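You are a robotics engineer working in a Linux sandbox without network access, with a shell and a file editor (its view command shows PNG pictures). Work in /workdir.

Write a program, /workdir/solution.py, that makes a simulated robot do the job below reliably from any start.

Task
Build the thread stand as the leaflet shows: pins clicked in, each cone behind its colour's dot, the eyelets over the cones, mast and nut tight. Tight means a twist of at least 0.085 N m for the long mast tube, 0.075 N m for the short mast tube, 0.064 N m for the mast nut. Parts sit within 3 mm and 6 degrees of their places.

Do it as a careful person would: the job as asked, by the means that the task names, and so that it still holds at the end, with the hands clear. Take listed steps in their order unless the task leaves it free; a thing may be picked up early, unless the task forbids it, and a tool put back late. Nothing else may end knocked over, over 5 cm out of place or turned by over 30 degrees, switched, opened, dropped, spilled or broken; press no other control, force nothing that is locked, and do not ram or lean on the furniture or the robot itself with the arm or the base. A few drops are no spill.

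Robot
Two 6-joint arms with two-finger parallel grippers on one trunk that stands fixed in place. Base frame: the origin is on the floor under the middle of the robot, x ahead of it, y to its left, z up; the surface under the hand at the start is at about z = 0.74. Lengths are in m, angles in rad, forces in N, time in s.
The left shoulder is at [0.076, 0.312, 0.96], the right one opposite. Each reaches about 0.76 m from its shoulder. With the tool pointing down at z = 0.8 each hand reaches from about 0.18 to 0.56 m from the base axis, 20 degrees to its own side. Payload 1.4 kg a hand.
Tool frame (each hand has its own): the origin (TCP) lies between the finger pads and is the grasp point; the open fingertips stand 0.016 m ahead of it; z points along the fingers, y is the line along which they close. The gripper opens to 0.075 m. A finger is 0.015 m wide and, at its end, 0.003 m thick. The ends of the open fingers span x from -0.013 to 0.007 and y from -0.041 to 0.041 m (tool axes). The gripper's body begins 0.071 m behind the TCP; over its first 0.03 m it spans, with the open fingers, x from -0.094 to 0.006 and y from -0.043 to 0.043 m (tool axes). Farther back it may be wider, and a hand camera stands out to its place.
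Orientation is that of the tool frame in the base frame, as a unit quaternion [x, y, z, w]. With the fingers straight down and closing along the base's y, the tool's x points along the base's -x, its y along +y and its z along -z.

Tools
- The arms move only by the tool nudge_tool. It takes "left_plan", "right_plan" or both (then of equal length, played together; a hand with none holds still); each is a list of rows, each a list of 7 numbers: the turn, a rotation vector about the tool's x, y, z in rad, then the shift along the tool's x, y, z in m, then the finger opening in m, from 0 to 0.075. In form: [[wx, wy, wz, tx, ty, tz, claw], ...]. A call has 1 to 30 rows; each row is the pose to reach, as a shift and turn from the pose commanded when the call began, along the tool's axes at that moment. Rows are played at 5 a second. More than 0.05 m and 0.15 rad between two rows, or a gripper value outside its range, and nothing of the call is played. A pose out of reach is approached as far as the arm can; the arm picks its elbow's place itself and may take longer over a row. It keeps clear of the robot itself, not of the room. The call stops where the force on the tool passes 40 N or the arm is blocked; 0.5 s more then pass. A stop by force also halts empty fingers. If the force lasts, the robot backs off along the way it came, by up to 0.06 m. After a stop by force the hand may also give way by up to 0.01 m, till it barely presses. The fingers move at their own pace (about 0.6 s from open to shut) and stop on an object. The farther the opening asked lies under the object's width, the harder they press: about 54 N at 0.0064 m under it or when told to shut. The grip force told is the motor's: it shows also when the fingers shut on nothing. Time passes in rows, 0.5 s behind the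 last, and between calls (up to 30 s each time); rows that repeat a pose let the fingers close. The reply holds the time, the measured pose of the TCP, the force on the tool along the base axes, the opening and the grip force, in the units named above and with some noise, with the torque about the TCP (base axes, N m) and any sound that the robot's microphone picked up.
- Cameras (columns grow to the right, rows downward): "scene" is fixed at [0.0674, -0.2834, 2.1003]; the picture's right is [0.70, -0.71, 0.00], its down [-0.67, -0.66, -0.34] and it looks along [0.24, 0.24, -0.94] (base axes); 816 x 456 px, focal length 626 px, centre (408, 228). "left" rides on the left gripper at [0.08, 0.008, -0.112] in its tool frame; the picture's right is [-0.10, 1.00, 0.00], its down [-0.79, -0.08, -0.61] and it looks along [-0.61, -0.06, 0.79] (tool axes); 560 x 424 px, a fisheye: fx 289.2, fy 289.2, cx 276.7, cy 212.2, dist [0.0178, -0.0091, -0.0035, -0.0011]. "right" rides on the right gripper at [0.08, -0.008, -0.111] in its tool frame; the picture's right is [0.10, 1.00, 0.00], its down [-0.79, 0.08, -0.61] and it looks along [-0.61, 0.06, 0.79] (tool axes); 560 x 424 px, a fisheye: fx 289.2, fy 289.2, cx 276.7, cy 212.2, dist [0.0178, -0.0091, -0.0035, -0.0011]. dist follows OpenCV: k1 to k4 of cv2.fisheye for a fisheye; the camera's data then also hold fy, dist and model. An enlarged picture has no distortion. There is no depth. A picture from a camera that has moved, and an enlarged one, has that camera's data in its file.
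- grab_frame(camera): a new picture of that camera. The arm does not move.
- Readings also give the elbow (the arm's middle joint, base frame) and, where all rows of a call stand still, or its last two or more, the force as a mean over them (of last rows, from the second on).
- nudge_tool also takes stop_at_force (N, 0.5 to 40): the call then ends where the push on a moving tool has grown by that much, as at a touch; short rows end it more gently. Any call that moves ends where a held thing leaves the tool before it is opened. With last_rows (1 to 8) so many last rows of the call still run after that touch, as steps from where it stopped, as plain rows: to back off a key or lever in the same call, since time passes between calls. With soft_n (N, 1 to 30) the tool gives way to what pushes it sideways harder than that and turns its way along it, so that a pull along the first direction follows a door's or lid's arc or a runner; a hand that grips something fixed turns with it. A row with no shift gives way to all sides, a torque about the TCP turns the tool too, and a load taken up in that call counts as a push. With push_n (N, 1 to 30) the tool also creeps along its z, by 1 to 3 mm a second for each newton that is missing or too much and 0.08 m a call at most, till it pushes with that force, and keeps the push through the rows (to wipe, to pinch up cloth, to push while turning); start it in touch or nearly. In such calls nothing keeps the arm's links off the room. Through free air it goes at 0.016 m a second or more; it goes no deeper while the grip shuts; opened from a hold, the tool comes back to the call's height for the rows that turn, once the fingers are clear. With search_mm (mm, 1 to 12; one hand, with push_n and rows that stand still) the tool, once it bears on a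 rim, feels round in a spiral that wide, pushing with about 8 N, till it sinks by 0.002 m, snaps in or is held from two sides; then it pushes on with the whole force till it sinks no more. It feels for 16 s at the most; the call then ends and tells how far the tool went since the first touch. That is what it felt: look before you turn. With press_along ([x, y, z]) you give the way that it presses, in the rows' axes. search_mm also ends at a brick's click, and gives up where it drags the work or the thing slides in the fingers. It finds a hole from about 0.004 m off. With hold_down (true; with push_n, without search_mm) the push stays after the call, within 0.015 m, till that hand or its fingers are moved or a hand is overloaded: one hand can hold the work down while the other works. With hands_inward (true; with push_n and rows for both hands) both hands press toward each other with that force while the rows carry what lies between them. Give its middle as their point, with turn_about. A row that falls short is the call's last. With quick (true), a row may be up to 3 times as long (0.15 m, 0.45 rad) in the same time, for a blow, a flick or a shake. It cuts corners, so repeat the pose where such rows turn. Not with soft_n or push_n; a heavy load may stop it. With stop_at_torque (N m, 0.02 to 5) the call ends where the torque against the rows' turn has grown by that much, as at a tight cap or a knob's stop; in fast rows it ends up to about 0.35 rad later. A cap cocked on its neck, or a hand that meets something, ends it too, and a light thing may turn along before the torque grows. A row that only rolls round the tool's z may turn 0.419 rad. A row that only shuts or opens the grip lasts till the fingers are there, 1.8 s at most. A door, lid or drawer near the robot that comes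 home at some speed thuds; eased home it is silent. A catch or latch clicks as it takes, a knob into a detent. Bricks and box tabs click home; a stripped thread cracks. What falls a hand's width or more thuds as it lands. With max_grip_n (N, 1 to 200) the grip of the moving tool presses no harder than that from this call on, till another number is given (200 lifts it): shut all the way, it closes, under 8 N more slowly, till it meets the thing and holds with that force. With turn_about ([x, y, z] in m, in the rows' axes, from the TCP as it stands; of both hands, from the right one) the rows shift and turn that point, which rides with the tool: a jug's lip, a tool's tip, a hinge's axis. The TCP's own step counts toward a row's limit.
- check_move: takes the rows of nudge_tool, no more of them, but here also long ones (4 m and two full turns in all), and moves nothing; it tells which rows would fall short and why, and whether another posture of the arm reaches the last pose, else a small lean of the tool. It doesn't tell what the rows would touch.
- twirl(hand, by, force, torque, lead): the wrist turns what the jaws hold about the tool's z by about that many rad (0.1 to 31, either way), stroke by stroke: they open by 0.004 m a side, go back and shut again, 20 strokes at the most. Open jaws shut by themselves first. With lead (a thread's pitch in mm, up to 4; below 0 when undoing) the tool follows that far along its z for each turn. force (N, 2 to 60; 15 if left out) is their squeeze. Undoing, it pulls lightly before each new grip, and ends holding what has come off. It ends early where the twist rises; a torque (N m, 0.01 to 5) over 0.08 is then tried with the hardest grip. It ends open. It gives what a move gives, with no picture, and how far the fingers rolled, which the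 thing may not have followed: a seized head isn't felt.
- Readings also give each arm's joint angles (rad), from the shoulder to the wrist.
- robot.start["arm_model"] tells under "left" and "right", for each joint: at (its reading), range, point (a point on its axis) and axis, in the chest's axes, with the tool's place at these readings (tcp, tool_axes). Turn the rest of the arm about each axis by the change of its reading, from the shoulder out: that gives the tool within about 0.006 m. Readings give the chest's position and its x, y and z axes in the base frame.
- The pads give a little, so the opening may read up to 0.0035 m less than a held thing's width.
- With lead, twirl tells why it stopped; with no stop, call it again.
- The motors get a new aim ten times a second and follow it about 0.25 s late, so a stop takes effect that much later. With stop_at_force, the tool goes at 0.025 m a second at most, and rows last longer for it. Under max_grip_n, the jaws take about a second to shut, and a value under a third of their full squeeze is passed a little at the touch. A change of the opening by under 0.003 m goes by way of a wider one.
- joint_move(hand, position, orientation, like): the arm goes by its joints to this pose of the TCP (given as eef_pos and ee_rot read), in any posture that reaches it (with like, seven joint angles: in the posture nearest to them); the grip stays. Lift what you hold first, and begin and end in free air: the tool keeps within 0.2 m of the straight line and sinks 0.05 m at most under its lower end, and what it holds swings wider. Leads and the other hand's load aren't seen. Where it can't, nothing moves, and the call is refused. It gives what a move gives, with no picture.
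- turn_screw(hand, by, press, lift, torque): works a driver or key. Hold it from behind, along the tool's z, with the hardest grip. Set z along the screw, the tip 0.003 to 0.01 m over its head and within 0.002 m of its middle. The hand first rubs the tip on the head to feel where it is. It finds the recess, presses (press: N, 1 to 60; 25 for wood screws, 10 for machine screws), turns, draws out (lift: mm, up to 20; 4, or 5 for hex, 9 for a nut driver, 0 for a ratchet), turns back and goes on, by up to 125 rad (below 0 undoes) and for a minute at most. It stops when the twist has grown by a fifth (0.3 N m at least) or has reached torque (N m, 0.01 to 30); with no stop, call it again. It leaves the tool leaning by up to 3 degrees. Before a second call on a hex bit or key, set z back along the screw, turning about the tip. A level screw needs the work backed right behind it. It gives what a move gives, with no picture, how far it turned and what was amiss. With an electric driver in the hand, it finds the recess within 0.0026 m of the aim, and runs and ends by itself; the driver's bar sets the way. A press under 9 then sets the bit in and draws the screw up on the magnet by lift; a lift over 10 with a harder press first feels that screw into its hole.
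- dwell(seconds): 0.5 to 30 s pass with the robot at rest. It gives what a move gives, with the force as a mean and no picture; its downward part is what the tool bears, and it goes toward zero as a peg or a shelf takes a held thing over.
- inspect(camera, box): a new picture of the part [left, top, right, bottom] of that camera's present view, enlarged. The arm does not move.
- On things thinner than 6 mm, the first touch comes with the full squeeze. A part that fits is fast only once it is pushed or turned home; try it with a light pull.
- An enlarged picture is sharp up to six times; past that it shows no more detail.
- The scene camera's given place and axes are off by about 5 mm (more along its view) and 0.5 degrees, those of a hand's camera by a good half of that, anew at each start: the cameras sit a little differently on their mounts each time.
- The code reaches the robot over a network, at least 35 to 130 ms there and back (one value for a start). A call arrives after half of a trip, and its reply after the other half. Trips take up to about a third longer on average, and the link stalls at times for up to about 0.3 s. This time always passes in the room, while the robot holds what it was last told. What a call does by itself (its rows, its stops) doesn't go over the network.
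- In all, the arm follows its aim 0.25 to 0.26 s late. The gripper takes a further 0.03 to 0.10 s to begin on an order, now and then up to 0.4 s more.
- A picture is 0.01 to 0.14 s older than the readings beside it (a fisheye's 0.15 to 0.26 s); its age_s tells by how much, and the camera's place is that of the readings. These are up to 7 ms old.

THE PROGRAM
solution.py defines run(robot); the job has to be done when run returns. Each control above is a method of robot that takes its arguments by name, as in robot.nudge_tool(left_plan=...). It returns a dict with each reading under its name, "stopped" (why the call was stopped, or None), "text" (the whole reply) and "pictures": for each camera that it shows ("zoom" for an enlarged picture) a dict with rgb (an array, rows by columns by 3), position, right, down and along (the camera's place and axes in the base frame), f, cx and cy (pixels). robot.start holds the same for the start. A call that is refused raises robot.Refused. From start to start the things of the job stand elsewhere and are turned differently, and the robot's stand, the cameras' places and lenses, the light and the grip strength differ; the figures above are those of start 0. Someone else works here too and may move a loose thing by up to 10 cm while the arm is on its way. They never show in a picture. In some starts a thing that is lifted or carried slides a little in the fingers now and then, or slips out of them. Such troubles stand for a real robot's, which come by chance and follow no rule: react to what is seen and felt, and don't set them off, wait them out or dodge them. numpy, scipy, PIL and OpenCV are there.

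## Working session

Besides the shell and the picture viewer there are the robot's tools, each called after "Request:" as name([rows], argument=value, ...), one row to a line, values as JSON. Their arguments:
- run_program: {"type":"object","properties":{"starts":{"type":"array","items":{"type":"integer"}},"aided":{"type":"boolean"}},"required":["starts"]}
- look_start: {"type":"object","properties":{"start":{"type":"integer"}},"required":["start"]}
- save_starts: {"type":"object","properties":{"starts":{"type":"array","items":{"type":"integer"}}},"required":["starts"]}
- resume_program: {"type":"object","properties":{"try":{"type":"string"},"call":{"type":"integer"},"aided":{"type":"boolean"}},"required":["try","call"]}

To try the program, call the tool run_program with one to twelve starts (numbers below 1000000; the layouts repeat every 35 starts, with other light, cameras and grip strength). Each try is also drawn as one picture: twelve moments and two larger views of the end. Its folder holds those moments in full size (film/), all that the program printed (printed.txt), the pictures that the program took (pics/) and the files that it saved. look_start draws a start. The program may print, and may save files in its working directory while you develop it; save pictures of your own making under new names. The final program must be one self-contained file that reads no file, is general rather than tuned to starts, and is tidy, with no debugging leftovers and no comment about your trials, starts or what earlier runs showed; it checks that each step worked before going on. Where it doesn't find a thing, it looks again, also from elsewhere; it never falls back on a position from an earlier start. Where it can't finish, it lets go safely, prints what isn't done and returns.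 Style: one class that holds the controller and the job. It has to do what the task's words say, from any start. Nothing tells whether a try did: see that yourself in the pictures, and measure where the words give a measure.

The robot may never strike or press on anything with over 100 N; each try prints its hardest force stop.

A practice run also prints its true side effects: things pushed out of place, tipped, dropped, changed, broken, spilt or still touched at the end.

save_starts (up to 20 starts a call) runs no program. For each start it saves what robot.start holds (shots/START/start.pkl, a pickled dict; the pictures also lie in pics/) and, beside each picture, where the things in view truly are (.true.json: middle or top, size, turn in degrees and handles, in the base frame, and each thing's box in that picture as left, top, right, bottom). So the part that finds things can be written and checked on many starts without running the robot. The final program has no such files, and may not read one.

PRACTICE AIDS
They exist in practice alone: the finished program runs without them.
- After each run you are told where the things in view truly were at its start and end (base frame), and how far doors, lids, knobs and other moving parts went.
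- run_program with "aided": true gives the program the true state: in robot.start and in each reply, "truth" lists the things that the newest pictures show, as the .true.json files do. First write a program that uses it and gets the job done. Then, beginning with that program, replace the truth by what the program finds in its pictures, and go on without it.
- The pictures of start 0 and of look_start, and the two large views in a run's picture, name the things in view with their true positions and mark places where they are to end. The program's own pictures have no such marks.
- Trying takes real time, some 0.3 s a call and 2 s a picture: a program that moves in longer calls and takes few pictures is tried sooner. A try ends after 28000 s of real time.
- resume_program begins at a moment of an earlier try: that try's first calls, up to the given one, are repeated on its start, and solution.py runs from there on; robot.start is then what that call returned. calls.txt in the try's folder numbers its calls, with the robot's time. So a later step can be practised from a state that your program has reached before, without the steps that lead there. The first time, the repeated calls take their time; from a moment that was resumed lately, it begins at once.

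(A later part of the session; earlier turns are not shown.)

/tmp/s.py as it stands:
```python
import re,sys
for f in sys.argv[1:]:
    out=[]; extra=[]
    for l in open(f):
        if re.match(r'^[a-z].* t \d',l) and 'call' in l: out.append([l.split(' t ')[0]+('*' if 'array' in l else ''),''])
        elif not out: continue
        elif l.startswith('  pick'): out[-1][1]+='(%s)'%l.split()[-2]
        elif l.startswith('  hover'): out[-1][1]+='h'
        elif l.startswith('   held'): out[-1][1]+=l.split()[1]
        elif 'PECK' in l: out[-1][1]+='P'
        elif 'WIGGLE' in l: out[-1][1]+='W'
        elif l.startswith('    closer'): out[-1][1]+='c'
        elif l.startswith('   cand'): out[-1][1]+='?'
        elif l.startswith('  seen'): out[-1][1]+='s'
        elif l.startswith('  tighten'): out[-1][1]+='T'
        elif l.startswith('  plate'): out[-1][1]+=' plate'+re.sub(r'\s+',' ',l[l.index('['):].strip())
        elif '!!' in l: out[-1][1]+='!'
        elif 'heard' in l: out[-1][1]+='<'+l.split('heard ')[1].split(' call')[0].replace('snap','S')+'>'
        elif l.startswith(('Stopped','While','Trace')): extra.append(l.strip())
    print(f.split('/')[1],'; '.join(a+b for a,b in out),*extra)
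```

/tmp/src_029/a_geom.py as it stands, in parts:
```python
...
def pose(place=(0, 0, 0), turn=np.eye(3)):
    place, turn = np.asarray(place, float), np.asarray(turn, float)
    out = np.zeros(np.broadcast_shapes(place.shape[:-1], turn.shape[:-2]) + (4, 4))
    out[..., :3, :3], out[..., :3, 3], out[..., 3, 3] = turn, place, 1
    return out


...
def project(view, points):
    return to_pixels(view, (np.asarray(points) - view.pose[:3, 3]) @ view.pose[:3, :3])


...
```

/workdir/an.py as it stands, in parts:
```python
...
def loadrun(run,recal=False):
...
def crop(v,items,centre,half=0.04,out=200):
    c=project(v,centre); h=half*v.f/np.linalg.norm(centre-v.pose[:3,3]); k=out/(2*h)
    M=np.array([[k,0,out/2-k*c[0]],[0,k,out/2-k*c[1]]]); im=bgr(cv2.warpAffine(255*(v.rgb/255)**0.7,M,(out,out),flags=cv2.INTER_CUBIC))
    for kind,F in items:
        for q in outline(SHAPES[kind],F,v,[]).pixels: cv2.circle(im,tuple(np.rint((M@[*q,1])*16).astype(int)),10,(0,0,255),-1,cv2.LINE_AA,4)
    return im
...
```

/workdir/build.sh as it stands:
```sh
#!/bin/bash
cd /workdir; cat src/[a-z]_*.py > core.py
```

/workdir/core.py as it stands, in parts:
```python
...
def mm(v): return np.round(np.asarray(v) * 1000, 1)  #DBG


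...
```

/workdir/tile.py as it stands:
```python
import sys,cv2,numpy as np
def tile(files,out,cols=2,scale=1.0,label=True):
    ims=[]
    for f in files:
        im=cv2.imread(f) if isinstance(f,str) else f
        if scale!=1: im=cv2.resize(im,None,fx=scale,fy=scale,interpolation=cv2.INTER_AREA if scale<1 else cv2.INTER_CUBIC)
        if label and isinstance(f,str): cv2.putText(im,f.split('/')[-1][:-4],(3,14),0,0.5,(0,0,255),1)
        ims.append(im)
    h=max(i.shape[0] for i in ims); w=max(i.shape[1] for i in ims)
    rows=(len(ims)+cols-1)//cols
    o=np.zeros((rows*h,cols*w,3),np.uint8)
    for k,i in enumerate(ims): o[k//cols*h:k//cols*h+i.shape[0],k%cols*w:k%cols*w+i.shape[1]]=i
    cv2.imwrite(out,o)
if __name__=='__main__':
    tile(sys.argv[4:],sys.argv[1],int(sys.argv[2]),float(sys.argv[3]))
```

```bash
cd /workdir; python /tmp/s.py runs/029_*/out.txt; cat an.py; ls runs/029_start321 | head -30
```

```text
029_start316 long tube(0.49)h2sT plate[-1. 0.9 -0. ] -0.17; short tube(0.47)h2PsT plate[ 0.1 -0.4 -0. ] -0.31; pin(0.55)h2<S>; pin(0.6)h2<S>; pin(0.48)h2<S>; pin(0.59)h2PPP<S>; holder(0.46)h2s; holder(0.66)h2s; holder(0.42)h2h; holder(0.57)h2s; holder*(0.07)?!c; holder(0.56)h2s; blue cone(0.66)h!?c; blue cone(0.7)h2s; red cone(0.66)h2s; green cone(0.68)h1s; yellow cone(0.69)h2s; arm(0.66)h2s; nut(0.45)h!<thud>?c; nut*(0.42); nut(0.36)h1h1PPPPPPPh1PPPPPPPh1PPPPPPPPPPPPPPPPPPPh1PPPPPPPPPPPPPPPPPPP; nut(0.44)?c; nut(0.4)?c; nut(0.38)?c; nut*(0.38); nut(0.44)h1<thud>sss?c Stopped: no grip reaches the nut and its seat. Not done: nut.
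029_start321 
029_start322 long tube(0.67)h!?c; long tube(0.62)h1sT plate[-0.7 1.8 -0. ] 0.18; short tube(0.57)h2sT! plate[ 2.7 0.3 -0. ] 0.34; pin(0.55)h2<S>; pin(0.67)h2<S>; pin(0.54)h2<S>; pin(0.66)h2<S>; holder(0.36)h2s; holder(0.62)h2s; holder(0.56)h1s; holder*(0.56)?c?c?c?c?c?c?c?c?c?c Stopped: a holder is not to be found. Not done: holder, blue cone, red cone, green cone, yellow cone, arm, nut.
029_start323 long tube(0.52)h2sT plate[ 0.1 -0.8 -0. ] -0.01; short tube(0.55)h2sT plate[-0.3 1. -0. ] 0.13; pin(0.61)h2<S>; pin(0.58)h2<S>; pin(0.52)h2<S>; pin(0.62)h2<S>; holder(0.55)h2s; holder(0.79)h2s; holder(0.71)h2h2s; holder(0.28)?c; holder(0.28)h1WWWh1WWWh1PPPPPPPPPPPPPPPPs; blue cone(0.67)h2s; red cone(0.7)h1sc?c?c Stopped: no grip reaches the green cone and its seat. Not done: green cone, yellow cone, arm, nut.
029_start332 long tube(0.75)h2sT plate[-0.1 -0.9 0. ] -0.03; short tube(0.57)h2sT plate[ 0.3 -0.6 -0. ] -0.17; pin(0.5)h2<S>; pin(0.62)h2P<S>; pin(0.48)h2<S>; pin(0.62)h2<S>; holder(0.43)h2s; holder(0.69)h2s; holder(0.77)h2s; holder(0.53)h2s; blue cone(0.71)h2s; red cone(0.71)h2s; green cone(0.73)h1s; yellow cone(0.68)h!?; yellow cone(0.06)?c; yellow cone(0.73)h1s; arm(0.67)h2s; nut(0.63)h2sT plate[ 1.1 0.3 -0.3] -0.13
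029_start337 long tube(0.58)h2sT plate[-1.8 0.4 -0. ] -0.04; short tube(0.66)h2sT plate[-1.3 0.3 0. ] 0.02; pin(0.6)h2<S>; pin(0.54)h2<S>; pin(0.67)h2<S>; pin(0.59)h2<S>; holder(0.6)h2s; holder(0.41)h2s; holder(0.7)h2s; holder*(0.29)?c; holder*(0.31)?; holder(0.05)?c; holder(0.79)h2s; blue cone(0.72)h2s; red cone!; red cone(0.75)h2s; green cone(0.74)h1s; yellow cone(0.75)h2s; arm(0.68)h2ss; nut(0.56)h2ssT plate[ 0.7 -0.5 -0.3] -0.01
029_start344 long tube(0.56)h2sT plate[-0.4 1.7 -0. ] 0.02; short tube(0.52)h2sT plate[ 0.3 0. -0. ] -0.12; pin(0.56)h2P<S>; pin(0.58)h2<S>; pin(0.63)h2PPPP<S>; pin(0.4)h2<S>; holder(0.55)h2s; holder(0.5)h2h2Ws; holder(0.49)h2h2s; holder(0.2)?c; holder(0.26)h1s; blue cone(0.69)h2s; red cone(0.67)h2s; green cone(0.74)h1s; yellow cone(0.69)h2s; arm(0.66)h2s; nut(0.57)h2PPPsT plate[ 1. -2.4 -0.3] -0.28
029_start348 long tube(0.65)h2sT plate[ 0.7 -0.3 -0. ] -0.1; short tube(0.55)h2sT plate[ 0.4 0.4 -0. ] 0.25; pin(0.63)h2<S>; pin(0.57)h2<S>; pin(0.59)h2<S>; pin(0.6)h2<S>; holder(0.29)?c; holder(0.37)h2s; holder(0.48)h2s; holder(0.36)h2s; holder(0.27)?c; holder(0.2)h1PWs; blue cone(0.64)h2s; red cone(0.24)?; red cone(0.67)h2s; green cone(0.74)h1s; yellow cone(0.71)h1s; arm(0.66)h2s; nut(0.55)h2sT plate[-1.4 -0. -0.3] -0.11
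import sys; sys.path.insert(0,'/workdir')
from dev import *
from tile import tile
np.set_printoptions(precision=3,suppress=True,linewidth=200)
def loadrun(run,recal=False):
    D=pickle.load(open(f'/workdir/runs/{run}/log.pkl','rb'))
    b=ThreadStandBuilder(Record(start=D['start']))
    for s in SIDES: b.arms[s].__dict__.update(D['arms'][s])
    V=[]; b.base=D.get('base')
    import glob
    fs=sorted([f for f in glob.glob(f'/workdir/runs/{run}/pics/*.png') if not f.split('/')[-1].startswith('000')],key=lambda f:int(f.split('/')[-1].split('_')[0]))
    for k,d in enumerate(D['views']):
        v=Record(**d); V.append(v)
        if 'rgb' not in d:
            v.file=fs[k]; v.rgb=cv2.imread(fs[k])[:,:,::-1].copy()
            if v.whole: b.reply=v.reply; v.past_hand=v.free=b.free_mask(v.side)
        v.whole=hasattr(v,'free') or d.get('whole',False); v.maps={}; v.pose0=v.pose; b.place_view(v)
    if recal:
        import re
        for a in b.arms.values(): a.eye=a.mount; a.eye_shifts=[]; a.sightings=[]; a.fit=np.r_[a.fit[:9],np.zeros(9)]; a.masks.clear()
        for v in V[:recal if recal>1 else 24]:
            if not v.whole: break
            b.learn_from(v)
        for v in V:
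            b.place_view(v)
            if v.whole and hasattr(v,'reply'): b.reply=v.reply; v.free=b.free_mask(v.side)*unhidden(v,v.pose,b.trunk(v.side))
    b.reply=[r for n,a,r in D['log'] if 'left_eef_pos' in r][-1]; b.saved=D['parts']
    return b,V,D['log']
def bgr(a): return np.clip(a,0,255).astype(np.uint8)[:,:,::-1].copy()
def overlay(v,items,gain=0.8,scale=1):
    im=bgr(255*(v.rgb/255)**gain)
    if scale!=1: im=cv2.resize(im,None,fx=scale,fy=scale,interpolation=cv2.INTER_CUBIC)
    for kind,F in items:
        ln=outline(SHAPES[kind],F,v,[])
        for q in ln.pixels: cv2.circle(im,tuple(np.rint(((q+.5)*scale-.5)*16).astype(int)),10,(0,0,255),-1,cv2.LINE_AA,4)
    return im
def crop(v,items,centre,half=0.04,out=200):
    c=project(v,centre); h=half*v.f/np.linalg.norm(centre-v.pose[:3,3]); k=out/(2*h)
    M=np.array([[k,0,out/2-k*c[0]],[0,k,out/2-k*c[1]]]); im=bgr(cv2.warpAffine(255*(v.rgb/255)**0.7,M,(out,out),flags=cv2.INTER_CUBIC))
    for kind,F in items:
        for q in outline(SHAPES[kind],F,v,[]).pixels: cv2.circle(im,tuple(np.rint((M@[*q,1])*16).astype(int)),10,(0,0,255),-1,cv2.LINE_AA,4)
    return im
def sideview(v,origin,ex,ey,xr,yr,res,grid=0.01,gain=1):
    xs=np.arange(xr[0],xr[1],res); ys=np.arange(yr[1],yr[0],-res)
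    P=np.array(origin)+xs[None,:,None]*np.array(ex)+ys[:,None,None]*np.array(ey)
    im=bgr(255*(np.maximum(sample(v.rgb,project(v,P)),0)/255)**(1/gain))
    ov=im.copy()
    for k in range(int(np.ceil(xr[0]/grid)),int(xr[1]/grid)+1):
        x=int(round((k*grid-xr[0])/res)); cv2.line(ov,(x,0),(x,len(ys)),(0,255,255) if k else (0,0,255),1); cv2.putText(im,'%d'%round(k*grid*1000),(x+1,10),0,0.33,(255,0,255),1);cv2.putText(ov,'%d'%round(k*grid*1000),(x+1,10),0,0.33,(255,0,255),1)
    for k in range(int(np.ceil(yr[0]/grid)),int(yr[1]/grid)+1):
        y=int(round((yr[1]-k*grid)/res)); cv2.line(ov,(0,y),(len(xs),y),(0,255,255) if k else (0,0,255),1); cv2.putText(im,'%d'%round(k*grid*1000),(1,y-1),0,0.33,(255,0,255),1);cv2.putText(ov,'%d'%round(k*grid*1000),(1,y-1),0,0.33,(255,0,255),1)
    return cv2.addWeighted(im,0.7,ov,0.3,0)

def truth_of(run):
    import fake
    T,O=fake.layout(int(run.split('start')[1])%35); out=[]
    for t in T:
        if t['name'] in KIND:
            k=KIND[t['name']]; c=np.array(t['centre'])-O; col=None
            if k=='cone': col=[['green','red'],['blue','yellow']][int(c[0]>-0.098)][int(c[1]<-0.222)]
            out.append(Record(kind=k,centre=c,tilt=t['tilt'],yaw=t['yaw'],colour=col))
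    return out

def restore(b,v):
    b.parts=v.state['parts']; b.stud=b.parts[0]; b.plate=v.state['plate']; b.reply=v.reply; b.searching=False
    for k,a in b.arms.items(): a.held=b.parts[v.state['held'][k][0]] if v.state['held'][k] else None; a.aim=b.read(k)
calls.txt
film
film.png
log.pkl
out.txt
pics
printed.txt
solution.py
```

```bash
cd /workdir; grep -n "" runs/029_start322/out.txt | grep -v "feed\|stroke" | cut -c1-230 | tail -90
```

```text
264:  shut 6.8 59.9 [ 0.1 -0.6 -0.4] trim [-1.7 -0.8 -3.1] TRUE [-0.6 -0.9 -0.2] tilt 0 yaw -90
265:  hover 0.55 0.0 heading -89
269:   marks left [4, 0, 1] [[-1.9, -1.4, -0.0], [-2.1, -1.3, -0.0], [-2.4, -1.9, 0.0]]
270:   marks right [4, 0] [[-1.6, -2.4, 0.0], [-1.7, -1.9, -0.0]]
271:   held 2 ([0.4, -2.1, -0.3], [-0.3, 0.8], 0.66, 135) TRUE [-1.7 -0.5 -0.6] tilt 1 yaw -99
275:   marks left [0, 1] [[-2.2, -1.6, -0.0], [-2.7, -2.2, -0.0]]
276:   second look [-0.3 -0.2]
283:   press 6.0 2 [-0.8 -0.   5.4] [-0.   0.3] [-2.6, 0.9, 4.2]
284:   press 4.4 3 [-0.9 -0.2  3.8] [-0.3  0.3] [0.3, 0.0, 7.6]
285:   press 2.8 4 [-1.3 -0.3  2.4] [-0.3  0.3] [1.0, 1.0, 8.2]
286:   heard snap call 511
287:   press 1.4 5 [-0.8  0.2  0.3] [-0.   0.2] [-1.6, 0.9, 8.1]
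289:CHECKPOINT e6 call 514 t 943.7 cpu 108
290:   watch cone yellow 1 0.61 TRUE [-2.6  1.2  0. ] tilt 0 yaw 6
291:   watch cone green 1 0.6 TRUE [-2.3  1.1  0. ] tilt 0 yaw -90
292:   watch cone red 1 0.54 TRUE [-2.4  1.   0. ] tilt 0 yaw -90
293:   watch cone blue 1 0.64 TRUE [-2.4  1.2  0. ] tilt 0 yaw -90
294:   watch holder None 0 0.0 TRUE [ 1.3 -1.3 -0.7] tilt 97 yaw -105
295:   watch holder None 1 0.65 TRUE [-0.1  1.3  0.2] tilt 0 yaw 25
296:   watch holder None 1 0.73 TRUE [-1.  -0.6  0.2] tilt 0 yaw -140
297:   watch holder None 1 0.71 TRUE [-0.8 -1.1  0.2] tilt 0 yaw 40
298:holder t 947.3 call 517 right lean 38 2.2 [] 
299:  pick right at [-133.9  146.7  -18. ] axis [-0. -0.  1.] fit [-1.6  2.8 -0.8] 0.36 58
300:  shut 33.0 29.1 [1.6 1.4 0.7] trim [ 0.4  0.2 -0.5] TRUE [ 2.1 -1.8  0.9] tilt 0 yaw 25
301:  hover 0.6 0.0 heading 90
305:   guide right pin [-2.3 -1.3 -0.1] 0.43 53
306:   guide left pin [ 0.3 -2.8  0.6] 0.67 67
307:   held 2 ([-0.2, -3.3, 1.7], [-0.3, 0.9], 0.65, 104) TRUE [-0.9 -1.  -0.6] tilt 1 yaw 25
326:  seen right [-1.8  0.2 -1.1] [ 0.7 -0.3  0. ] 0.48 61 TRUE [-3.3 -0.8  0.2] tilt 0 yaw 25
327:CHECKPOINT e7 call 556 t 1004.3 cpu 115
328:   watch cone yellow 1 0.6 TRUE [-2.6  1.2  0. ] tilt 0 yaw 6
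329:   watch cone green 1 0.61 TRUE [-2.3  1.1  0. ] tilt 0 yaw -90
330:   watch cone red 1 0.55 TRUE [-2.4  1.   0. ] tilt 0 yaw -90
331:   watch cone blue 1 0.64 TRUE [-2.4  1.2  0. ] tilt 0 yaw -90
332:   watch holder None 0 0.0 TRUE [ 1.3 -1.3 -0.7] tilt 97 yaw -105
333:   watch holder None 1 0.72 TRUE [-1.  -0.6  0.2] tilt 0 yaw -140
334:   watch holder None 1 0.72 TRUE [-0.8 -1.1  0.2] tilt 0 yaw 40
335:holder t 1008.7 call 559 left lean 45 3.0 [] 
336:  pick left at [-108.2  350.1  -29. ] axis [ 0. -0.  1.] fit [1.6 3.  0.1] 0.62 68
337:  shut 33.2 29.5 [ 0.4 -1.6 -1.3] trim [-1.5 -0.9 -1.6] TRUE [-1.9 -4.3  0.1] tilt 0 yaw 40
338:  hover 1.66 0.0 heading 1
342:   guide left pin [-0.3 -3.   0.1] 0.7 53
343:   guide right pin [-4.9  1.3  1.2] 0.57 65
344:   held 2 ([-1.7, 0.2, 1.2], [-0.3, -0.7], 0.66, 100) TRUE [-3.9  0.3 -1.3] tilt 1 yaw -30
364:  seen left [ 1.2 -2.   0.3] [ 0.8  0.3 -0. ] 0.73 58 TRUE [-2.9 -1.8  0.2] tilt 1 yaw -30
365:CHECKPOINT e8 call 599 t 1065.0 cpu 121
366:   watch cone yellow 1 0.61 TRUE [-2.6  1.2  0. ] tilt 0 yaw 6
367:   watch cone green 1 0.61 TRUE [-2.3  1.1  0. ] tilt 0 yaw -90
368:   watch cone red 1 0.54 TRUE [-2.4  1.   0. ] tilt 0 yaw -90
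369:   watch cone blue 1 0.64 TRUE [-2.4  1.2  0. ] tilt 0 yaw -90
370:   watch holder None 0 0.0 TRUE [ 1.3 -1.3 -0.7] tilt 97 yaw -105
371:   watch holder None 1 0.73 TRUE [-1.  -0.6  0.2] tilt 0 yaw -140
372:holder t 1069.4 call 602 left lean 45 3.1 [] 
373:  pick left at [ 17.  342.6 -29. ] axis [ 0. -0.  1.] fit [ 0.4  1.8 -1.6] 0.56 68
374:  shut 33.2 29.2 [ 0.5 -0.8 -0.8] trim [-1.  -1.6 -2.9] TRUE [-0.9 -2.6  1.8] tilt 0 yaw -140
375:  hover 1.58 0.0 heading 1
379:   guide left pin [ 0.4 -0.9  0.3] 0.71 55
380:   guide right pin [-3.1 -1.3 -0.7] 0.37 44
381:   held 1 ([-2.4, 0.2, 1.4], [0.0, -0.6], 0.86, 42) TRUE [-1.8 -0.2 -0.9] tilt 1 yaw 150
400:  seen left [ 0.3 -1.2  1. ] [ 0.5  2.1 -0. ] 0.75 59 TRUE [-1.5 -0.8  0.2] tilt 1 yaw 150
401:CHECKPOINT e9 call 641 t 1122.3 cpu 126
402:   watch cone yellow 1 0.6 TRUE [-2.6  1.2  0. ] tilt 0 yaw 6
403:   watch cone green 1 0.61 TRUE [-2.3  1.1  0. ] tilt 0 yaw -90
404:   watch cone red 1 0.54 TRUE [-2.4  1.   0. ] tilt 0 yaw -90
405:   watch cone blue 1 0.64 TRUE [-2.4  1.2  0. ] tilt 0 yaw -90
406:   watch holder None 0 0.0 TRUE [ 1.3 -1.3 -0.7] tilt 97 yaw -105
407:holder t 1125.8 call 644 left lean 121 0.8 [array([-65. , 233.3,   1.4])] ROUGH
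408:  pick left at [-213.6  300.9   -9.5] axis [-0.99  0.08 -0.1 ] fit [ 0.5 -0.6 -0.9] 0.56 48
409:  shut 36.9 29.9 [ 0.7  0.8 -0.7] trim [-1.5  2.   0. ] TRUE [ 1.9 -0.7 -0.4] tilt 97 yaw -105
417:   cand holder None [-66. 246.   5.] 25 0.4 TRUE [ 1.7  1.3 -6.4] tilt 97 yaw 171
418:    closer ['left'] 3 [-67.5 249.9   2.2] 89 0.16 TRUE [ 3.5 -2.9 -3.2] tilt 97 yaw 171
419:   cand holder None [-119.   91.    3.] 16 0.33 TRUE [119.8 -59.4  16.6] tilt 1 yaw 150
420:    closer ['left'] 3 [-121.2   85.4   -1.3] 88 0.24 TRUE [122.2 -53.4  21.3] tilt 1 yaw 150
421:   cand holder None [ -64. -217.   -0.] 96 0.34 TRUE [ 64.5 118.9  20.2] tilt 0 yaw 25
422:    closer ('left', 'right') 0 [ -64.5 -216.9   -0.2] 95 0.00 TRUE [ 64.5 118.9  20.2] tilt 0 yaw 25
423:   cand holder None [-68. 252.   1.] 104 0.3 TRUE [ 3.7 -5.3 -1.6] tilt 97 yaw 171
424:    closer ['left'] 3 [-64.2 250.    0.4] 94 0.20 TRUE [ 0.2 -3.  -1.4] tilt 97 yaw 171
425:   cand holder None [ -61. -214.    0.] 102 0.37 TRUE [ 61.2 116.   19.9] tilt 0 yaw 25
426:    closer ('left', 'right') 0 [ -61.2 -214.     0.1] 101 0.00 TRUE [ 61.2 116.   19.9] tilt 0 yaw 25
427:   cand holder None [-64. 249.   0.] 95 0.35 TRUE [ 0.3 -1.7 -1.1] tilt 97 yaw 171
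428:    closer ['left'] 3 [-62.5 248.5  -0.5] 96 0.32 TRUE [-1.5 -1.5 -0.5] tilt 97 yaw 171
429:   cand holder None [-65. 248.   7.] 33 0.39 TRUE [ 0.8 -0.8 -7.7] tilt 97 yaw 171
430:    closer ['left'] 3 [-65.5 249.6   0.6] 90 0.16 TRUE [ 1.5 -2.6 -1.6] tilt 97 yaw 171
431:   cand holder None [ -63. -216.   -1.] 97 0.37 TRUE [ 63.4 118.1  20.7] tilt 0 yaw 25
432:    closer ('left', 'right') 0 [ -63.4 -216.1   -0.7] 97 0.00 TRUE [ 63.4 118.1  20.7] tilt 0 yaw 25
433:   cand holder None [-65. 248.   7.] 34 0.4 TRUE [ 1.4 -0.6 -7.7] tilt 97 yaw 171
434:    closer ['left'] 3 [-65.8 245.8   5.1] 35 0.13 TRUE [ 1.8  1.2 -6.1] tilt 97 yaw 171
435:   cand holder None [ -64. -218.    2.] 86 0.35 TRUE [ 63.6 120.3  18.2] tilt 0 yaw 25
436:    closer ('left', 'right') 0 [ -63.6 -218.3    1.8] 86 0.00 TRUE [ 63.6 120.3  18.2] tilt 0 yaw 25
437:Stopped: a holder is not to be found. Not done: holder, blue cone, red cone, green cone, yellow cone, arm, nut.
```

```bash
cd /workdir; ./build.sh; cat > /tmp/a1.py <<'E'
from an import *
b,V,L=loadrun('029_start322')
print(len(V))
T=np.array([-0.064,0.247,-0.001])
idx=[k for k,v in enumerate(V) if v.n>655]
for k in idx[:40]: print(k,V[k].n,V[k].side,V[k].whole,mm(V[k].pose[:3,3]))
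ims=[]
for k in idx:
    v=V[k]
    if not v.whole and np.linalg.norm(project(v,T)-np.array(v.rgb.shape[1::-1])/2)<150:
        ims.append(crop(v,[],T,0.04,260))
print(len(ims))
cv2.imwrite('/tmp/o.png',tile(ims[:15],5))
E
python /tmp/a1.py 2>&1 | tail -50 || true; cat tile.py
```

```text
152 673 left True [-51.4 193.6 310.8]
153 675 left True [-64.9 196.8 284.6]
154 676 left False [-64.9 196.8 284.6]
155 678 left True [-208.2  489.2  202.4]
156 679 left False [-208.2  489.2  202.3]
157 681 left True [-337.7  169.5  202.2]
158 682 left False [-337.7  169.5  202.2]
159 684 left True [-294.7  138.4  220.1]
160 685 left False [-294.7  138.4  220.1]
161 687 left True [-29.7 249.  224.4]
162 688 left False [-29.7 249.  224.5]
163 690 left True [-145.1   48.6  282.3]
164 691 left False [-145.1   48.6  282.3]
165 693 left True [-139.6  -50.   246.2]
166 696 right True [-108.1 -282.5  310.8]
167 698 right True [-237.8 -160.5  309.7]
168 700 right True [ -48.2 -160.5  283.2]
169 703 left True [-77.2 354.1 311. ]
170 705 left True [-113.3  537.6  271.4]
171 708 right True [ -32.3 -448.   299.6]
172 710 right True [  79.  -231.8  261.3]
173 712 right True [  87.7 -518.6  272.2]
174 714 right True [-30.5 -17.3 242.8]
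175 717 left True [-139.7  210.1  233.8]
176 719 left True [-30.   59.  243.4]
177 721 left True [ 11.2 277.  311.5]
178 723 left True [-33.9 488.5 300.3]
179 726 right True [  89.5 -273.2  299.4]
180 729 left True [-237.9  278.7  309.9]
181 732 left True [-171.6  310.   258.6]
182 733 left False [-171.6  310.   258.6]
183 735 left True [-113.    76.3  220.1]
184 736 left False [-113.    76.2  220.1]
185 738 left True [-338.   175.8  197.7]
186 739 left False [-338.   175.7  197.6]
187 742 right True [-119.1 -161.   310.9]
188 744 right True [-236.8  -39.   309.6]
15
Traceback (most recent call last):
  File "/tmp/a1.py", line 13, in <module>
    cv2.imwrite('/tmp/o.png',tile(ims[:15],5))
                             ~~~~^^^^^^^^^^^^
  File "/workdir/tile.py", line 13, in tile
    cv2.imwrite(out,o)
    ~~~~~~~~~~~^^^^^^^
cv2.error: OpenCV(4.12.0) :-1: error: (-5:Bad argument) in function 'imwrite'
> Overload resolution failed:
>  - Expected 'filename' to be a str or path-like object
>  - Expected 'filename' to be a str or path-like object

import sys,cv2,numpy as np
def tile(files,out,cols=2,scale=1.0,label=True):
    ims=[]
    for f in files:
        im=cv2.imread(f) if isinstance(f,str) else f
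        if scale!=1: im=cv2.resize(im,None,fx=scale,fy=scale,interpolation=cv2.INTER_AREA if scale<1 else cv2.INTER_CUBIC)
        if label and isinstance(f,str): cv2.putText(im,f.split('/')[-1][:-4],(3,14),0,0.5,(0,0,255),1)
        ims.append(im)
    h=max(i.shape[0] for i in ims); w=max(i.shape[1] for i in ims)
    rows=(len(ims)+cols-1)//cols
    o=np.zeros((rows*h,cols*w,3),np.uint8)
    for k,i in enumerate(ims): o[k//cols*h:k//cols*h+i.shape[0],k%cols*w:k%cols*w+i.shape[1]]=i
    cv2.imwrite(out,o)
if __name__=='__main__':
    tile(sys.argv[4:],sys.argv[1],int(sys.argv[2]),float(sys.argv[3]))
```

```bash
cd /workdir; sed -i "s#cv2.imwrite('/tmp/o.png',tile(ims\[:15\],5))#tile(ims[:15],'/tmp/o.png',5)#; /^for k in idx\[:40\]/d" /tmp/a1.py; python /tmp/a1.py
```

```text
266
15
```

View /tmp/o.png

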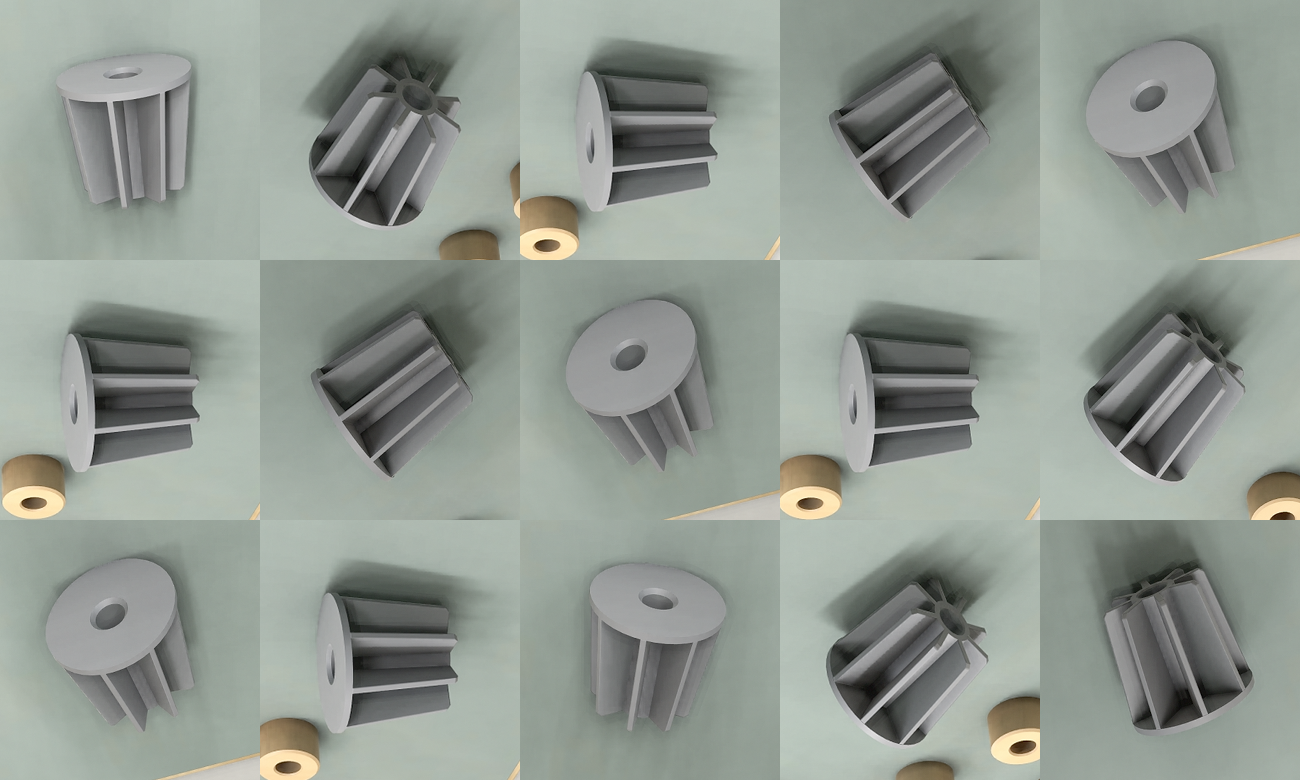

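```bash
cd /workdir; grep -n "" runs/029_start323/out.txt | grep -v "feed\|stroke" | cut -c1-230 | awk -F: '$1>395' | head -120
```

```text
396:holder t 1080.1 call 638 left lean 45 3.7 [] 
397:  pick left at [-186.5  319.   -19.1] axis [-0.4   0.31  0.86] fit [ 0.7 -2.7  0.8] 0.28 58
398:   cand holder None [-194.  323.   -4.] 28 0.68 TRUE [-1.5  0.3 -1.1] tilt 32 yaw -119
399:    closer ['left'] 3 [-193.7  323.7    0. ] 30 0.34 TRUE [-1.3 -0.7 -5. ] tilt 32 yaw -119
400:   watch cone yellow 1 0.58 TRUE [-2.   0.9  0. ] tilt 0 yaw -90
401:   watch cone green 1 0.58 TRUE [-1.9  1.3  0. ] tilt 0 yaw -90
402:   watch cone red 1 0.46 TRUE [-1.1 -0.5  0. ] tilt 0 yaw -67
403:   watch cone blue 1 0.66 TRUE [-1.9  1.2  0. ] tilt 0 yaw -90
404:   watch holder None 0 0.0 TRUE [-1.3 -0.7 -2. ] tilt 32 yaw -119
405:holder t 1117.5 call 661 left lean 45 3.7 [] 
406:  pick left at [-187.2  318.2  -17.5] axis [-0.39  0.33  0.86] fit [ 1.4 -2.1 -0.6] 0.28 56
407:  shut 33.9 28.3 [ 1.   0.6 -0.9] trim [ 0.8  0.6 -0.2] TRUE [-0.3  0.3 -1. ] tilt 33 yaw -123
408:  hover 1.48 0.015 heading 75
412:   guide left pin [0. 0. 0.] 0.0 0
413:   held 1 ([1.3, 4.2, -4.1], [-1.4, 0.8], 0.53, 40) TRUE [-4.9 -2.7  4.6] tilt 4 yaw -6
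424:   WIGGLE
426:   WIGGLE
428:   WIGGLE
430:  hover 1.33 0.015 heading 70
434:   guide left pin [0. 0. 0.] 0.0 0
435:   held 1 ([-1.1, 1.2, -2.0], [3.3, -0.4], 0.51, 39) TRUE [-4.7 -3.8  3.2] tilt 5 yaw -10
446:   WIGGLE
448:   WIGGLE
450:   WIGGLE
452:  hover 1.27 0.015 heading 70
456:   guide left pin [0. 0. 0.] 0.0 0
457:   held 1 ([0.2, 0.1, 2.9], [-1.4, 1.4], 0.58, 34) TRUE [-5.  -4.9 -0.5] tilt 4 yaw -10
467:   PECK
475:   PECK
483:   PECK
491:   PECK
499:   PECK
507:   PECK
515:   PECK
523:   PECK
531:   PECK
539:   PECK
547:   PECK
554:   PECK
561:   PECK
569:   PECK
577:   PECK
585:   PECK
603:  seen left [2.1 1.1 2.5] [0.1 0.3 0. ] 0.54 39 TRUE [-1.5 -2.5  1.2] tilt 3 yaw -11
604:CHECKPOINT e10 call 852 t 1337.2 cpu 147
605:   watch cone yellow 1 0.59 TRUE [-2.   0.9  0. ] tilt 0 yaw -90
606:   watch cone green 1 0.57 TRUE [-1.9  1.3  0. ] tilt 0 yaw -90
607:   watch cone red 1 0.46 TRUE [-1.1 -0.5  0. ] tilt 0 yaw -67
608:   watch cone blue 1 0.66 TRUE [-1.9  1.2  0. ] tilt 0 yaw -90
609:blue cone t 1340.8 call 855 right lean 30 1.4 [] 
610:  pick right at [ -53.1 -181.2  -18. ] axis [0. 0. 1.] fit [-1.1  1.5  0.8] 0.67 92
611:  shut 41.2 27.4 [-0.2  0.5 -0.3] trim [-0.9  1.2 -0.7] TRUE [-1.6 -0.2 -0.7] tilt 0 yaw -90
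612:  hover 0.6 0.0 heading 85
616:   guide right holder [ 1.1 -1.5 -0.3] 0.76 50
617:   guide left holder [ 0.1 -1.4  0.4] 0.73 64
618:   held 2 ([-1.0, 0.9, -0.2], [1.5, 0.1], 0.71, 217) TRUE [-3.2  0.4  0.6] tilt 1 yaw -95
638:  seen right [ 2.3  0.4 -0.5] [ 1.1  0.7 -0. ] 0.73 113 TRUE [ 1.1 -1.5  0. ] tilt 0 yaw -95
639:CHECKPOINT e11 call 895 t 1394.7 cpu 150
640:   watch cone yellow 1 0.59 TRUE [-2.   0.9  0. ] tilt 0 yaw -90
641:   watch cone green 1 0.58 TRUE [-1.9  1.3  0. ] tilt 0 yaw -90
642:   watch cone red 1 0.47 TRUE [-1.1 -0.5  0. ] tilt 0 yaw -67
643:red cone t 1398.4 call 898 left lean 52 2.7 [] 
644:  pick left at [-156.9 -275.5  -18. ] axis [-0. -0.  1.] fit [-1.9 -3.1 -0. ] 0.7 107
645:  shut 39.8 27.3 [ 0.1 -0.4 -0.3] trim [-1.5  0.6 -3.3] TRUE [-0.4  3.4  0.1] tilt 1 yaw -67
646:  hover 1.19 0.0 heading -10
650:   guide left holder [0. 0. 0.] 0.0 0
651:   held 1 ([-4.4, 0.9, 1.8], [0.9, 0.3], 0.67, 133) TRUE [-1.1  1.1  0.3] tilt 0 yaw 2
672:  seen left [ 2.5 -1.7  0.4] [-0.4  0.2 -0. ] 0.62 142 TRUE [ 0.3 -0.5  0. ] tilt 0 yaw 3
673:CHECKPOINT e12 call 937 t 1446.0 cpu 153
674:   watch cone yellow 1 0.58 TRUE [-2.   0.9  0. ] tilt 0 yaw -90
675:   watch cone green 1 -0.0 TRUE [ 56.1  54.3 -28. ] tilt 95 yaw -25
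676:    closer ('left', 'right') 0 [-138.1 -181.3   32. ] 0 0.00 TRUE [ 56.1  54.3 -28. ] tilt 95 yaw -25
677:   cand cone green [ -83. -142.    4.] 96 0.38 TRUE [ 0.5 15.3 -0.4] tilt 95 yaw -25
678:    closer ['left'] 3 [ -83.1 -132.9    7.5] 96 0.26 TRUE [ 1.1  5.9 -3.5] tilt 95 yaw -25
679:   cand cone green [ -82. -143.    4.] 96 0.39 TRUE [ 0.  15.7 -0.1] tilt 95 yaw -25
680:    closer ['right'] 3 [ -80.5 -126.5    4.1] 95 0.63 TRUE [-1.5 -0.5 -0.1] tilt 95 yaw -25
681:Stopped: no grip reaches the green cone and its seat. Not done: green cone, yellow cone, arm, nut.
```

```bash
cd /workdir; grep -n "" runs/029_start316/out.txt | grep -v "feed\|stroke\|watch\|PECK" | cut -c1-250 | awk '/CHECKPOINT e14/{p=1} p' | head -120
```

```text
637:CHECKPOINT e14 call 986 t 1602.2 cpu 192
638:arm t 1606.7 call 987 right lean 52 1.9 [] 
639:  pick right at [-96.9   0.5  -8.6] axis [0. 0. 1.] fit [ 1.1  1.1 -1.7] 0.66 180
640:  shut 18.9 33.3 [0.4 0.4 0.3] trim [ 1.7 -0.1 -1.8] TRUE [-0.3 -1.4  0.1] tilt 0 yaw -90
641:  hover 0.97 0.0 heading 77
645:   guide right short tube [ 1.4 -1.4  0.5] 0.56 123
646:   guide left short tube [ 3.9  1.7 -0.8] 0.61 84
647:   held 2 ([0.9, 0.2, 0.1], [1.5, 1.3], 0.48, 268) TRUE [-3.9  0.4 -0.6] tilt 0 yaw -90
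659:  seen right [1.3 1.3 1.9] [ 0.5 -0.7  1.4] 0.57 160 TRUE [-0.1 -0.4 -0. ] tilt 0 yaw -89
660:CHECKPOINT e15 call 1019 t 1650.6 cpu 195
661:nut t 1655.1 call 1020 left lean 52 3.3 [] 
662:  pick left at [ 74.7 278.7 -18. ] axis [ 0. -0.  1.] fit [-1.9 -1.2 -1.8] 0.45 39
663:  shut 23.3 20.8 [ 0.7 -0.8  0.2] trim [-1.6  3.3 -2.2] TRUE [3.1 1.7 1.8] tilt 1 yaw -90
664:  hover 1.67 0.0 heading -30
665:   !! call 1031 t 1673.3 stopped in row 12 (left hand): the held thing left the tool; the commanded pose is now the measured one
666:   heard thud call 1031
667:   cand nut None [105. 218.  -6.] 91 0.57 TRUE [ 1.  -0.9  0. ] tilt 90 yaw 123
668:    closer ['left'] 3 [104.6 217.6  -7.2] 91 0.65 TRUE [ 1.4 -0.6  1.2] tilt 90 yaw 123
669:nut t 1706.9 call 1052 left lean 112 7.6 [array([-117. ,  250. ,   -4.9])] 
670:  pick left at [ 98.7 213.8  -4.6] axis [ 0.84  0.55 -0.02] fit [-0.3 -0.9 -2.7] 0.42 42
671:  shut 22.7 21.7 [-0.4  0.5 -1. ] trim [1.3 0.1 2.4] TRUE [0.7 1.3 1.8] tilt 89 yaw 123
679:nut t 1746.2 call 1075 left lean 90 3.1 [] 
680:  pick left at [-115.1  250.3   -4.7] axis [1.   0.01 0.  ] fit [3.2 2.2 0.2] 0.36 40
681:  shut 22.7 20.7 [ 0.2  0.4 -1.7] trim [ 1.4  2.2 -0.3] TRUE [-1.1  0.3 -1.3] tilt 90 yaw 93
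682:  hover 1.18 0.0 heading -6
686:   guide left short tube [ 0.4 -2.1 -0.2] 0.48 25
687:   held 1 ([0.7, -0.0, 1.0], [4.5, 0.9], 0.61, 31) TRUE [-6.5  1.9  1.4] tilt 2 yaw 51
688:  hover 1.73 0.0 heading 14
692:   guide left short tube [ 1.6 -1.5  0.2] 0.28 23
693:   held 1 ([0.9, -0.1, 0.4], [1.1, 0.5], 0.59, 31) TRUE [-9.2  0.2  1.5] tilt 5 yaw 72
760:  hover 1.94 0.0 heading 14
764:   guide left short tube [ 1.6 -2.1  0. ] 0.29 23
765:   held 1 ([0.7, 0.4, 0.5], [0.5, 0.6], 0.6, 31) TRUE [-8.9  0.6  0.2] tilt 6 yaw 72
832:  hover 2.1 0.0 heading 14
836:   guide left short tube [ 1.5 -2.6  0.1] 0.29 23
837:   held 1 ([0.4, 0.2, 0.5], [0.5, 0.3], 0.63, 30) TRUE [-9.3  0.9 -0.6] tilt 7 yaw 72
999:  hover 2.36 0.0 heading 14
1003:   guide left short tube [ 0.7 -3.8  0.4] 0.29 26
1004:   held 1 ([0.6, -0.2, 0.2], [0.3, -0.3], 0.6, 30) TRUE [-9.4  1.9 -1. ] tilt 7 yaw 72
1170:nut t 2231.9 call 1524 right lean 90 4.5 [] 
1171:  pick right at [-132.1   -5.5   -7.4] axis [1. 0. 0.] fit [2.  2.6 0.3] 0.44 40
1172:  shut 40.8 0.1 [17.6 15.3 27.5] trim [ 0.4  0.4 -1.2] TRUE [-3.8 -1.3  1.4] tilt 90 yaw 91
1173:   cand nut None [-126.   -5.   -4.] 95 0.59 TRUE [-1.   0.6 -1.7] tilt 90 yaw 91
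1174:    closer ['right'] 3 [-126.8   -3.9   -3.9] 88 0.47 TRUE [-0.2 -0.1 -2.1] tilt 90 yaw 91
1175:nut t 2280.2 call 1551 left lean 90 3.9 [] 
1176:  pick left at [-133.8   -3.8   -5.2] axis [ 1.   -0.02  0.02] fit [ 1.7 -0.7  0.5] 0.4 40
1177:  shut 39.4 0.0 [ 10.5 -11.1  26.7] trim [0.5 0.7 1.6] TRUE [-1.9  0.3 -1. ] tilt 90 yaw 91
1178:   cand nut None [-126.   -5.   -4.] 96 0.6 TRUE [-1.1  1.2 -1.8] tilt 90 yaw 91
1179:    closer ['right'] 3 [-125.8   -3.6   -4.9] 89 0.46 TRUE [-1.2 -0.4 -1.1] tilt 90 yaw 91
1180:nut t 2328.7 call 1578 right lean 90 5.4 [] 
1181:  pick right at [-132.8   -3.5   -4.9] axis [ 1. -0.  0.] fit [ 2.4 -0.4  0.1] 0.38 40
1182:  shut 39.6 0.1 [20.4 -0.6 28.6] trim [-0.1  0.5 -1.8] TRUE [-3.6 -0.2 -1. ] tilt 90 yaw 91
1183:   cand nut None [-126.   -5.   -5.] 89 0.58 TRUE [-1.4  0.7 -1. ] tilt 90 yaw 91
1184:    closer ['right'] 3 [-125.4   -3.4   -4.7] 89 0.45 TRUE [-1.6 -0.6 -1.3] tilt 90 yaw 91
1185:nut t 2376.1 call 1605 left lean 60 8.0 [array([-125.,  -12.,   -5.])] 
1186:  pick left at [-118.4   -3.4   -4.9] axis [-1.    0.01  0.  ] fit [ 3.3 -1.2  0.2] 0.38 42
1187:  shut 23.0 21.6 [ 1.2 -1.3 -0.8] trim [0.2 1.5 0.9] TRUE [-4.9 -1.1 -1.3] tilt 90 yaw 93
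1195:nut t 2417.8 call 1627 right lean 90 3.3 [] 
1196:  pick right at [-125.3  -12.5   -5.6] axis [-0.01  1.   -0.  ] fit [-0.9  4.8  0.2] 0.44 40
1197:  shut 22.7 20.6 [ 0.1  0.4 -0.7] trim [ 1.9 -1.3 -3.7] TRUE [-1.6 -0.3 -0.7] tilt 90 yaw 4
1198:  hover 1.01 0.0 heading 54
1202:   guide right short tube [4.6 0.1 0.5] 0.41 25
1203:   held 1 ([0.9, -0.0, -0.1], [-2.9, -1.0], 0.62, 31) TRUE [-3.1  3.9  3. ] tilt 178 yaw -2
1213:   heard thud call 1655
1214:  seen right [-0.1  0.9 -0.5] [ 0.1  0.  -0. ] 0.03 30 TRUE [  29.9    2.7 -228. ] tilt 90 yaw -54
1215:  seen left [-0.  -0.7 -0.2] [-0.7  1.3 -0. ] 0.08 70 TRUE [  29.9    2.7 -228. ] tilt 90 yaw -54
1216:  seen right [ 0.5 -0.4  0.4] [0.2 0.6 0. ] 0.08 114 TRUE [  29.9    2.7 -228. ] tilt 90 yaw -54
1217:   cand nut None [73.  3. -5.] 86 0.58 TRUE [ 1.6 -0.9 -0.6] tilt 90 yaw -54
1218:    closer ('left', 'right') 0 [73.4  2.9 -5.4] 86 0.00 TRUE [ 1.6 -0.9 -0.6] tilt 90 yaw -54
1219:Stopped: no grip reaches the nut and its seat. Not done: nut.
```

```bash
cd /workdir; grep -l "left the tool" runs/*/out.txt | while read f; do grep -n -B400 "left the tool" $f | grep -E "^[0-9]+.([a-z].* t [0-9]|  pick |.*left the tool)" | grep -B2 "left the tool" | cut -c1-150 | sed "s#^#$(echo $f | cut -d/ -f2) #"; grep -A4 "left the tool" $f | grep -E "cand|thud" | cut -c1-150; done; ls -d runs/0{1,2}* | wc -l; grep -c CHECKPOINT runs/0{1,2}*/out.txt | awk -F: '$2>2' | tr '\n' ' '
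```

```text
022_start100 115-pin t 291.6 call 199 left lean 45 1.1 
022_start100 116-  pick left at [ 57.3 204.  -16.5] axis [0. 0. 1.] fit [-0.4  1.9 -0.1] 0.47 105
022_start100 118:   !! call 208 t 303.0 stopped in row 3 (left hand): the held thing left the tool; the commanded pose is now the measured one
025_start213 404-yellow cone t 1218.9 call 681 right lean 38 1.7 
025_start213 405-  pick right at [ -53.9 -264.9  -16.6] axis [0.02 0.   1.  ] fit [ 0.1 -0.2 -0.7] 0.67 123
025_start213 408:   !! call 691 t 1234.9 stopped in row 2 (right hand): the held thing left the tool; the commanded pose is now the measured one
   cand cone yellow [ -48. -261.   32.] 0 0.62 TRUE [-2.9 -1.1  0. ] tilt 0 yaw -89
027_start267 433-holder t 1281.4 call 754 left lean 37 3.1 [array([-65.4, 196.8,  -9.7])] ROUGH
027_start267 434-  pick left at [-171.5  322.4  -19.4] axis [0.03 0.48 0.87] fit [-0.9  1.9 -1. ] 0.31 50
027_start267 436:   !! call 767 t 1300.8 stopped in row 5 (left hand): the held thing left the tool; the commanded pose is now the measured one
   cand holder None [-89. 283.  -1.] 0 0.54 TRUE [-0.1 -0.7  0.2] tilt 0 yaw -37
028_start287 11:   !! call 73 t 140.0 stopped in row 2 (left hand): the held thing left the tool; the commanded pose is now the measured one
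   heard thud, thud, thud call 75
029_start316 497-blue cone t 1327.9 call 778 right lean 30 1.4 [] 
029_start316 498-  pick right at [ -53.6 -181.2  -18. ] axis [0. 0. 1.] fit [ 0.1 -1.   0.8] 0.66 92
029_start316 501:   !! call 791 t 1347.0 stopped in row 3 (right hand): the held thing left the tool; the commanded pose is now the measured one
029_start316 --
029_start316 661-nut t 1655.1 call 1020 left lean 52 3.3 [] 
029_start316 662-  pick left at [ 74.7 278.7 -18. ] axis [ 0. -0.  1.] fit [-1.9 -1.2 -1.8] 0.45 39
029_start316 665:   !! call 1031 t 1673.3 stopped in row 12 (left hand): the held thing left the tool; the commanded pose is now the measured one
   cand cone blue [ -55. -180.   32.] 0 0.59 TRUE [-1.2  0.2  0. ] tilt 0 yaw -90
   heard thud call 1031
   cand nut None [105. 218.  -6.] 91 0.57 TRUE [ 1.  -0.9  0. ] tilt 90 yaw 123
029_start322 57-long tube t 301.8 call 151 right lean 45 1.2 [] 
029_start322 58-  pick right at [  46.5 -179.   -17.8] axis [ 0. -0.  1.] fit [0.5 0.9 1.3] 0.67 84
029_start322 61:   !! call 162 t 319.6 stopped in row 8 (right hand): the held thing left the tool; the commanded pose is now the measured one
   cand long tube None [ 45. -26.  64.] 0 0.57 TRUE [-2.3 -0.9 -0.6] tilt 0 yaw -91
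029_start332 531-yellow cone t 1364.2 call 804 right lean 38 1.7 [] 
029_start332 532-  pick right at [ -51.9 -265.5  -18. ] axis [ 0. -0.  1.] fit [-1.2  5.  -0.5] 0.68 121
029_start332 535:   !! call 815 t 1381.4 stopped in row 7 (right hand): the held thing left the tool; the commanded pose is now the measured one
   cand cone yellow [ -49. -253.   32.] 0 0.64 TRUE [-1.8  0.3  0. ] tilt 0 yaw -77
67
runs/014_start0/out.txt:3 runs/015_start0/out.txt:3 runs/016_start4/out.txt:3 runs/017_start4/out.txt:3 runs/021_start100/out.txt:4 runs/021_start108/out.txt:3 runs/025_start210/out.txt:17 runs/025_start212/out.txt:6 runs/025_start213/out.txt:17 runs/025_start215/out.txt:17 runs/025_start219/out.txt:17 runs/025_start220/out.txt:10 runs/027_start247/out.txt:17 runs/027_start251/out.txt:10 runs/027_start252/out.txt:10 runs/027_start255/out.txt:17 runs/027_start259/out.txt:17 runs/027_start267/out.txt:17 runs/028_start286/out.txt:3 runs/028_start287/out.txt:3 runs/028_start292/out.txt:5 runs/028_start302/out.txt:5 runs/029_start316/out.txt:16 runs/029_start322/out.txt:10 runs/029_start323/out.txt:13 runs/029_start332/out.txt:17 runs/029_start337/out.txt:17 runs/029_start344/out.txt:17 runs/029_start348/out.txt:17 
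```

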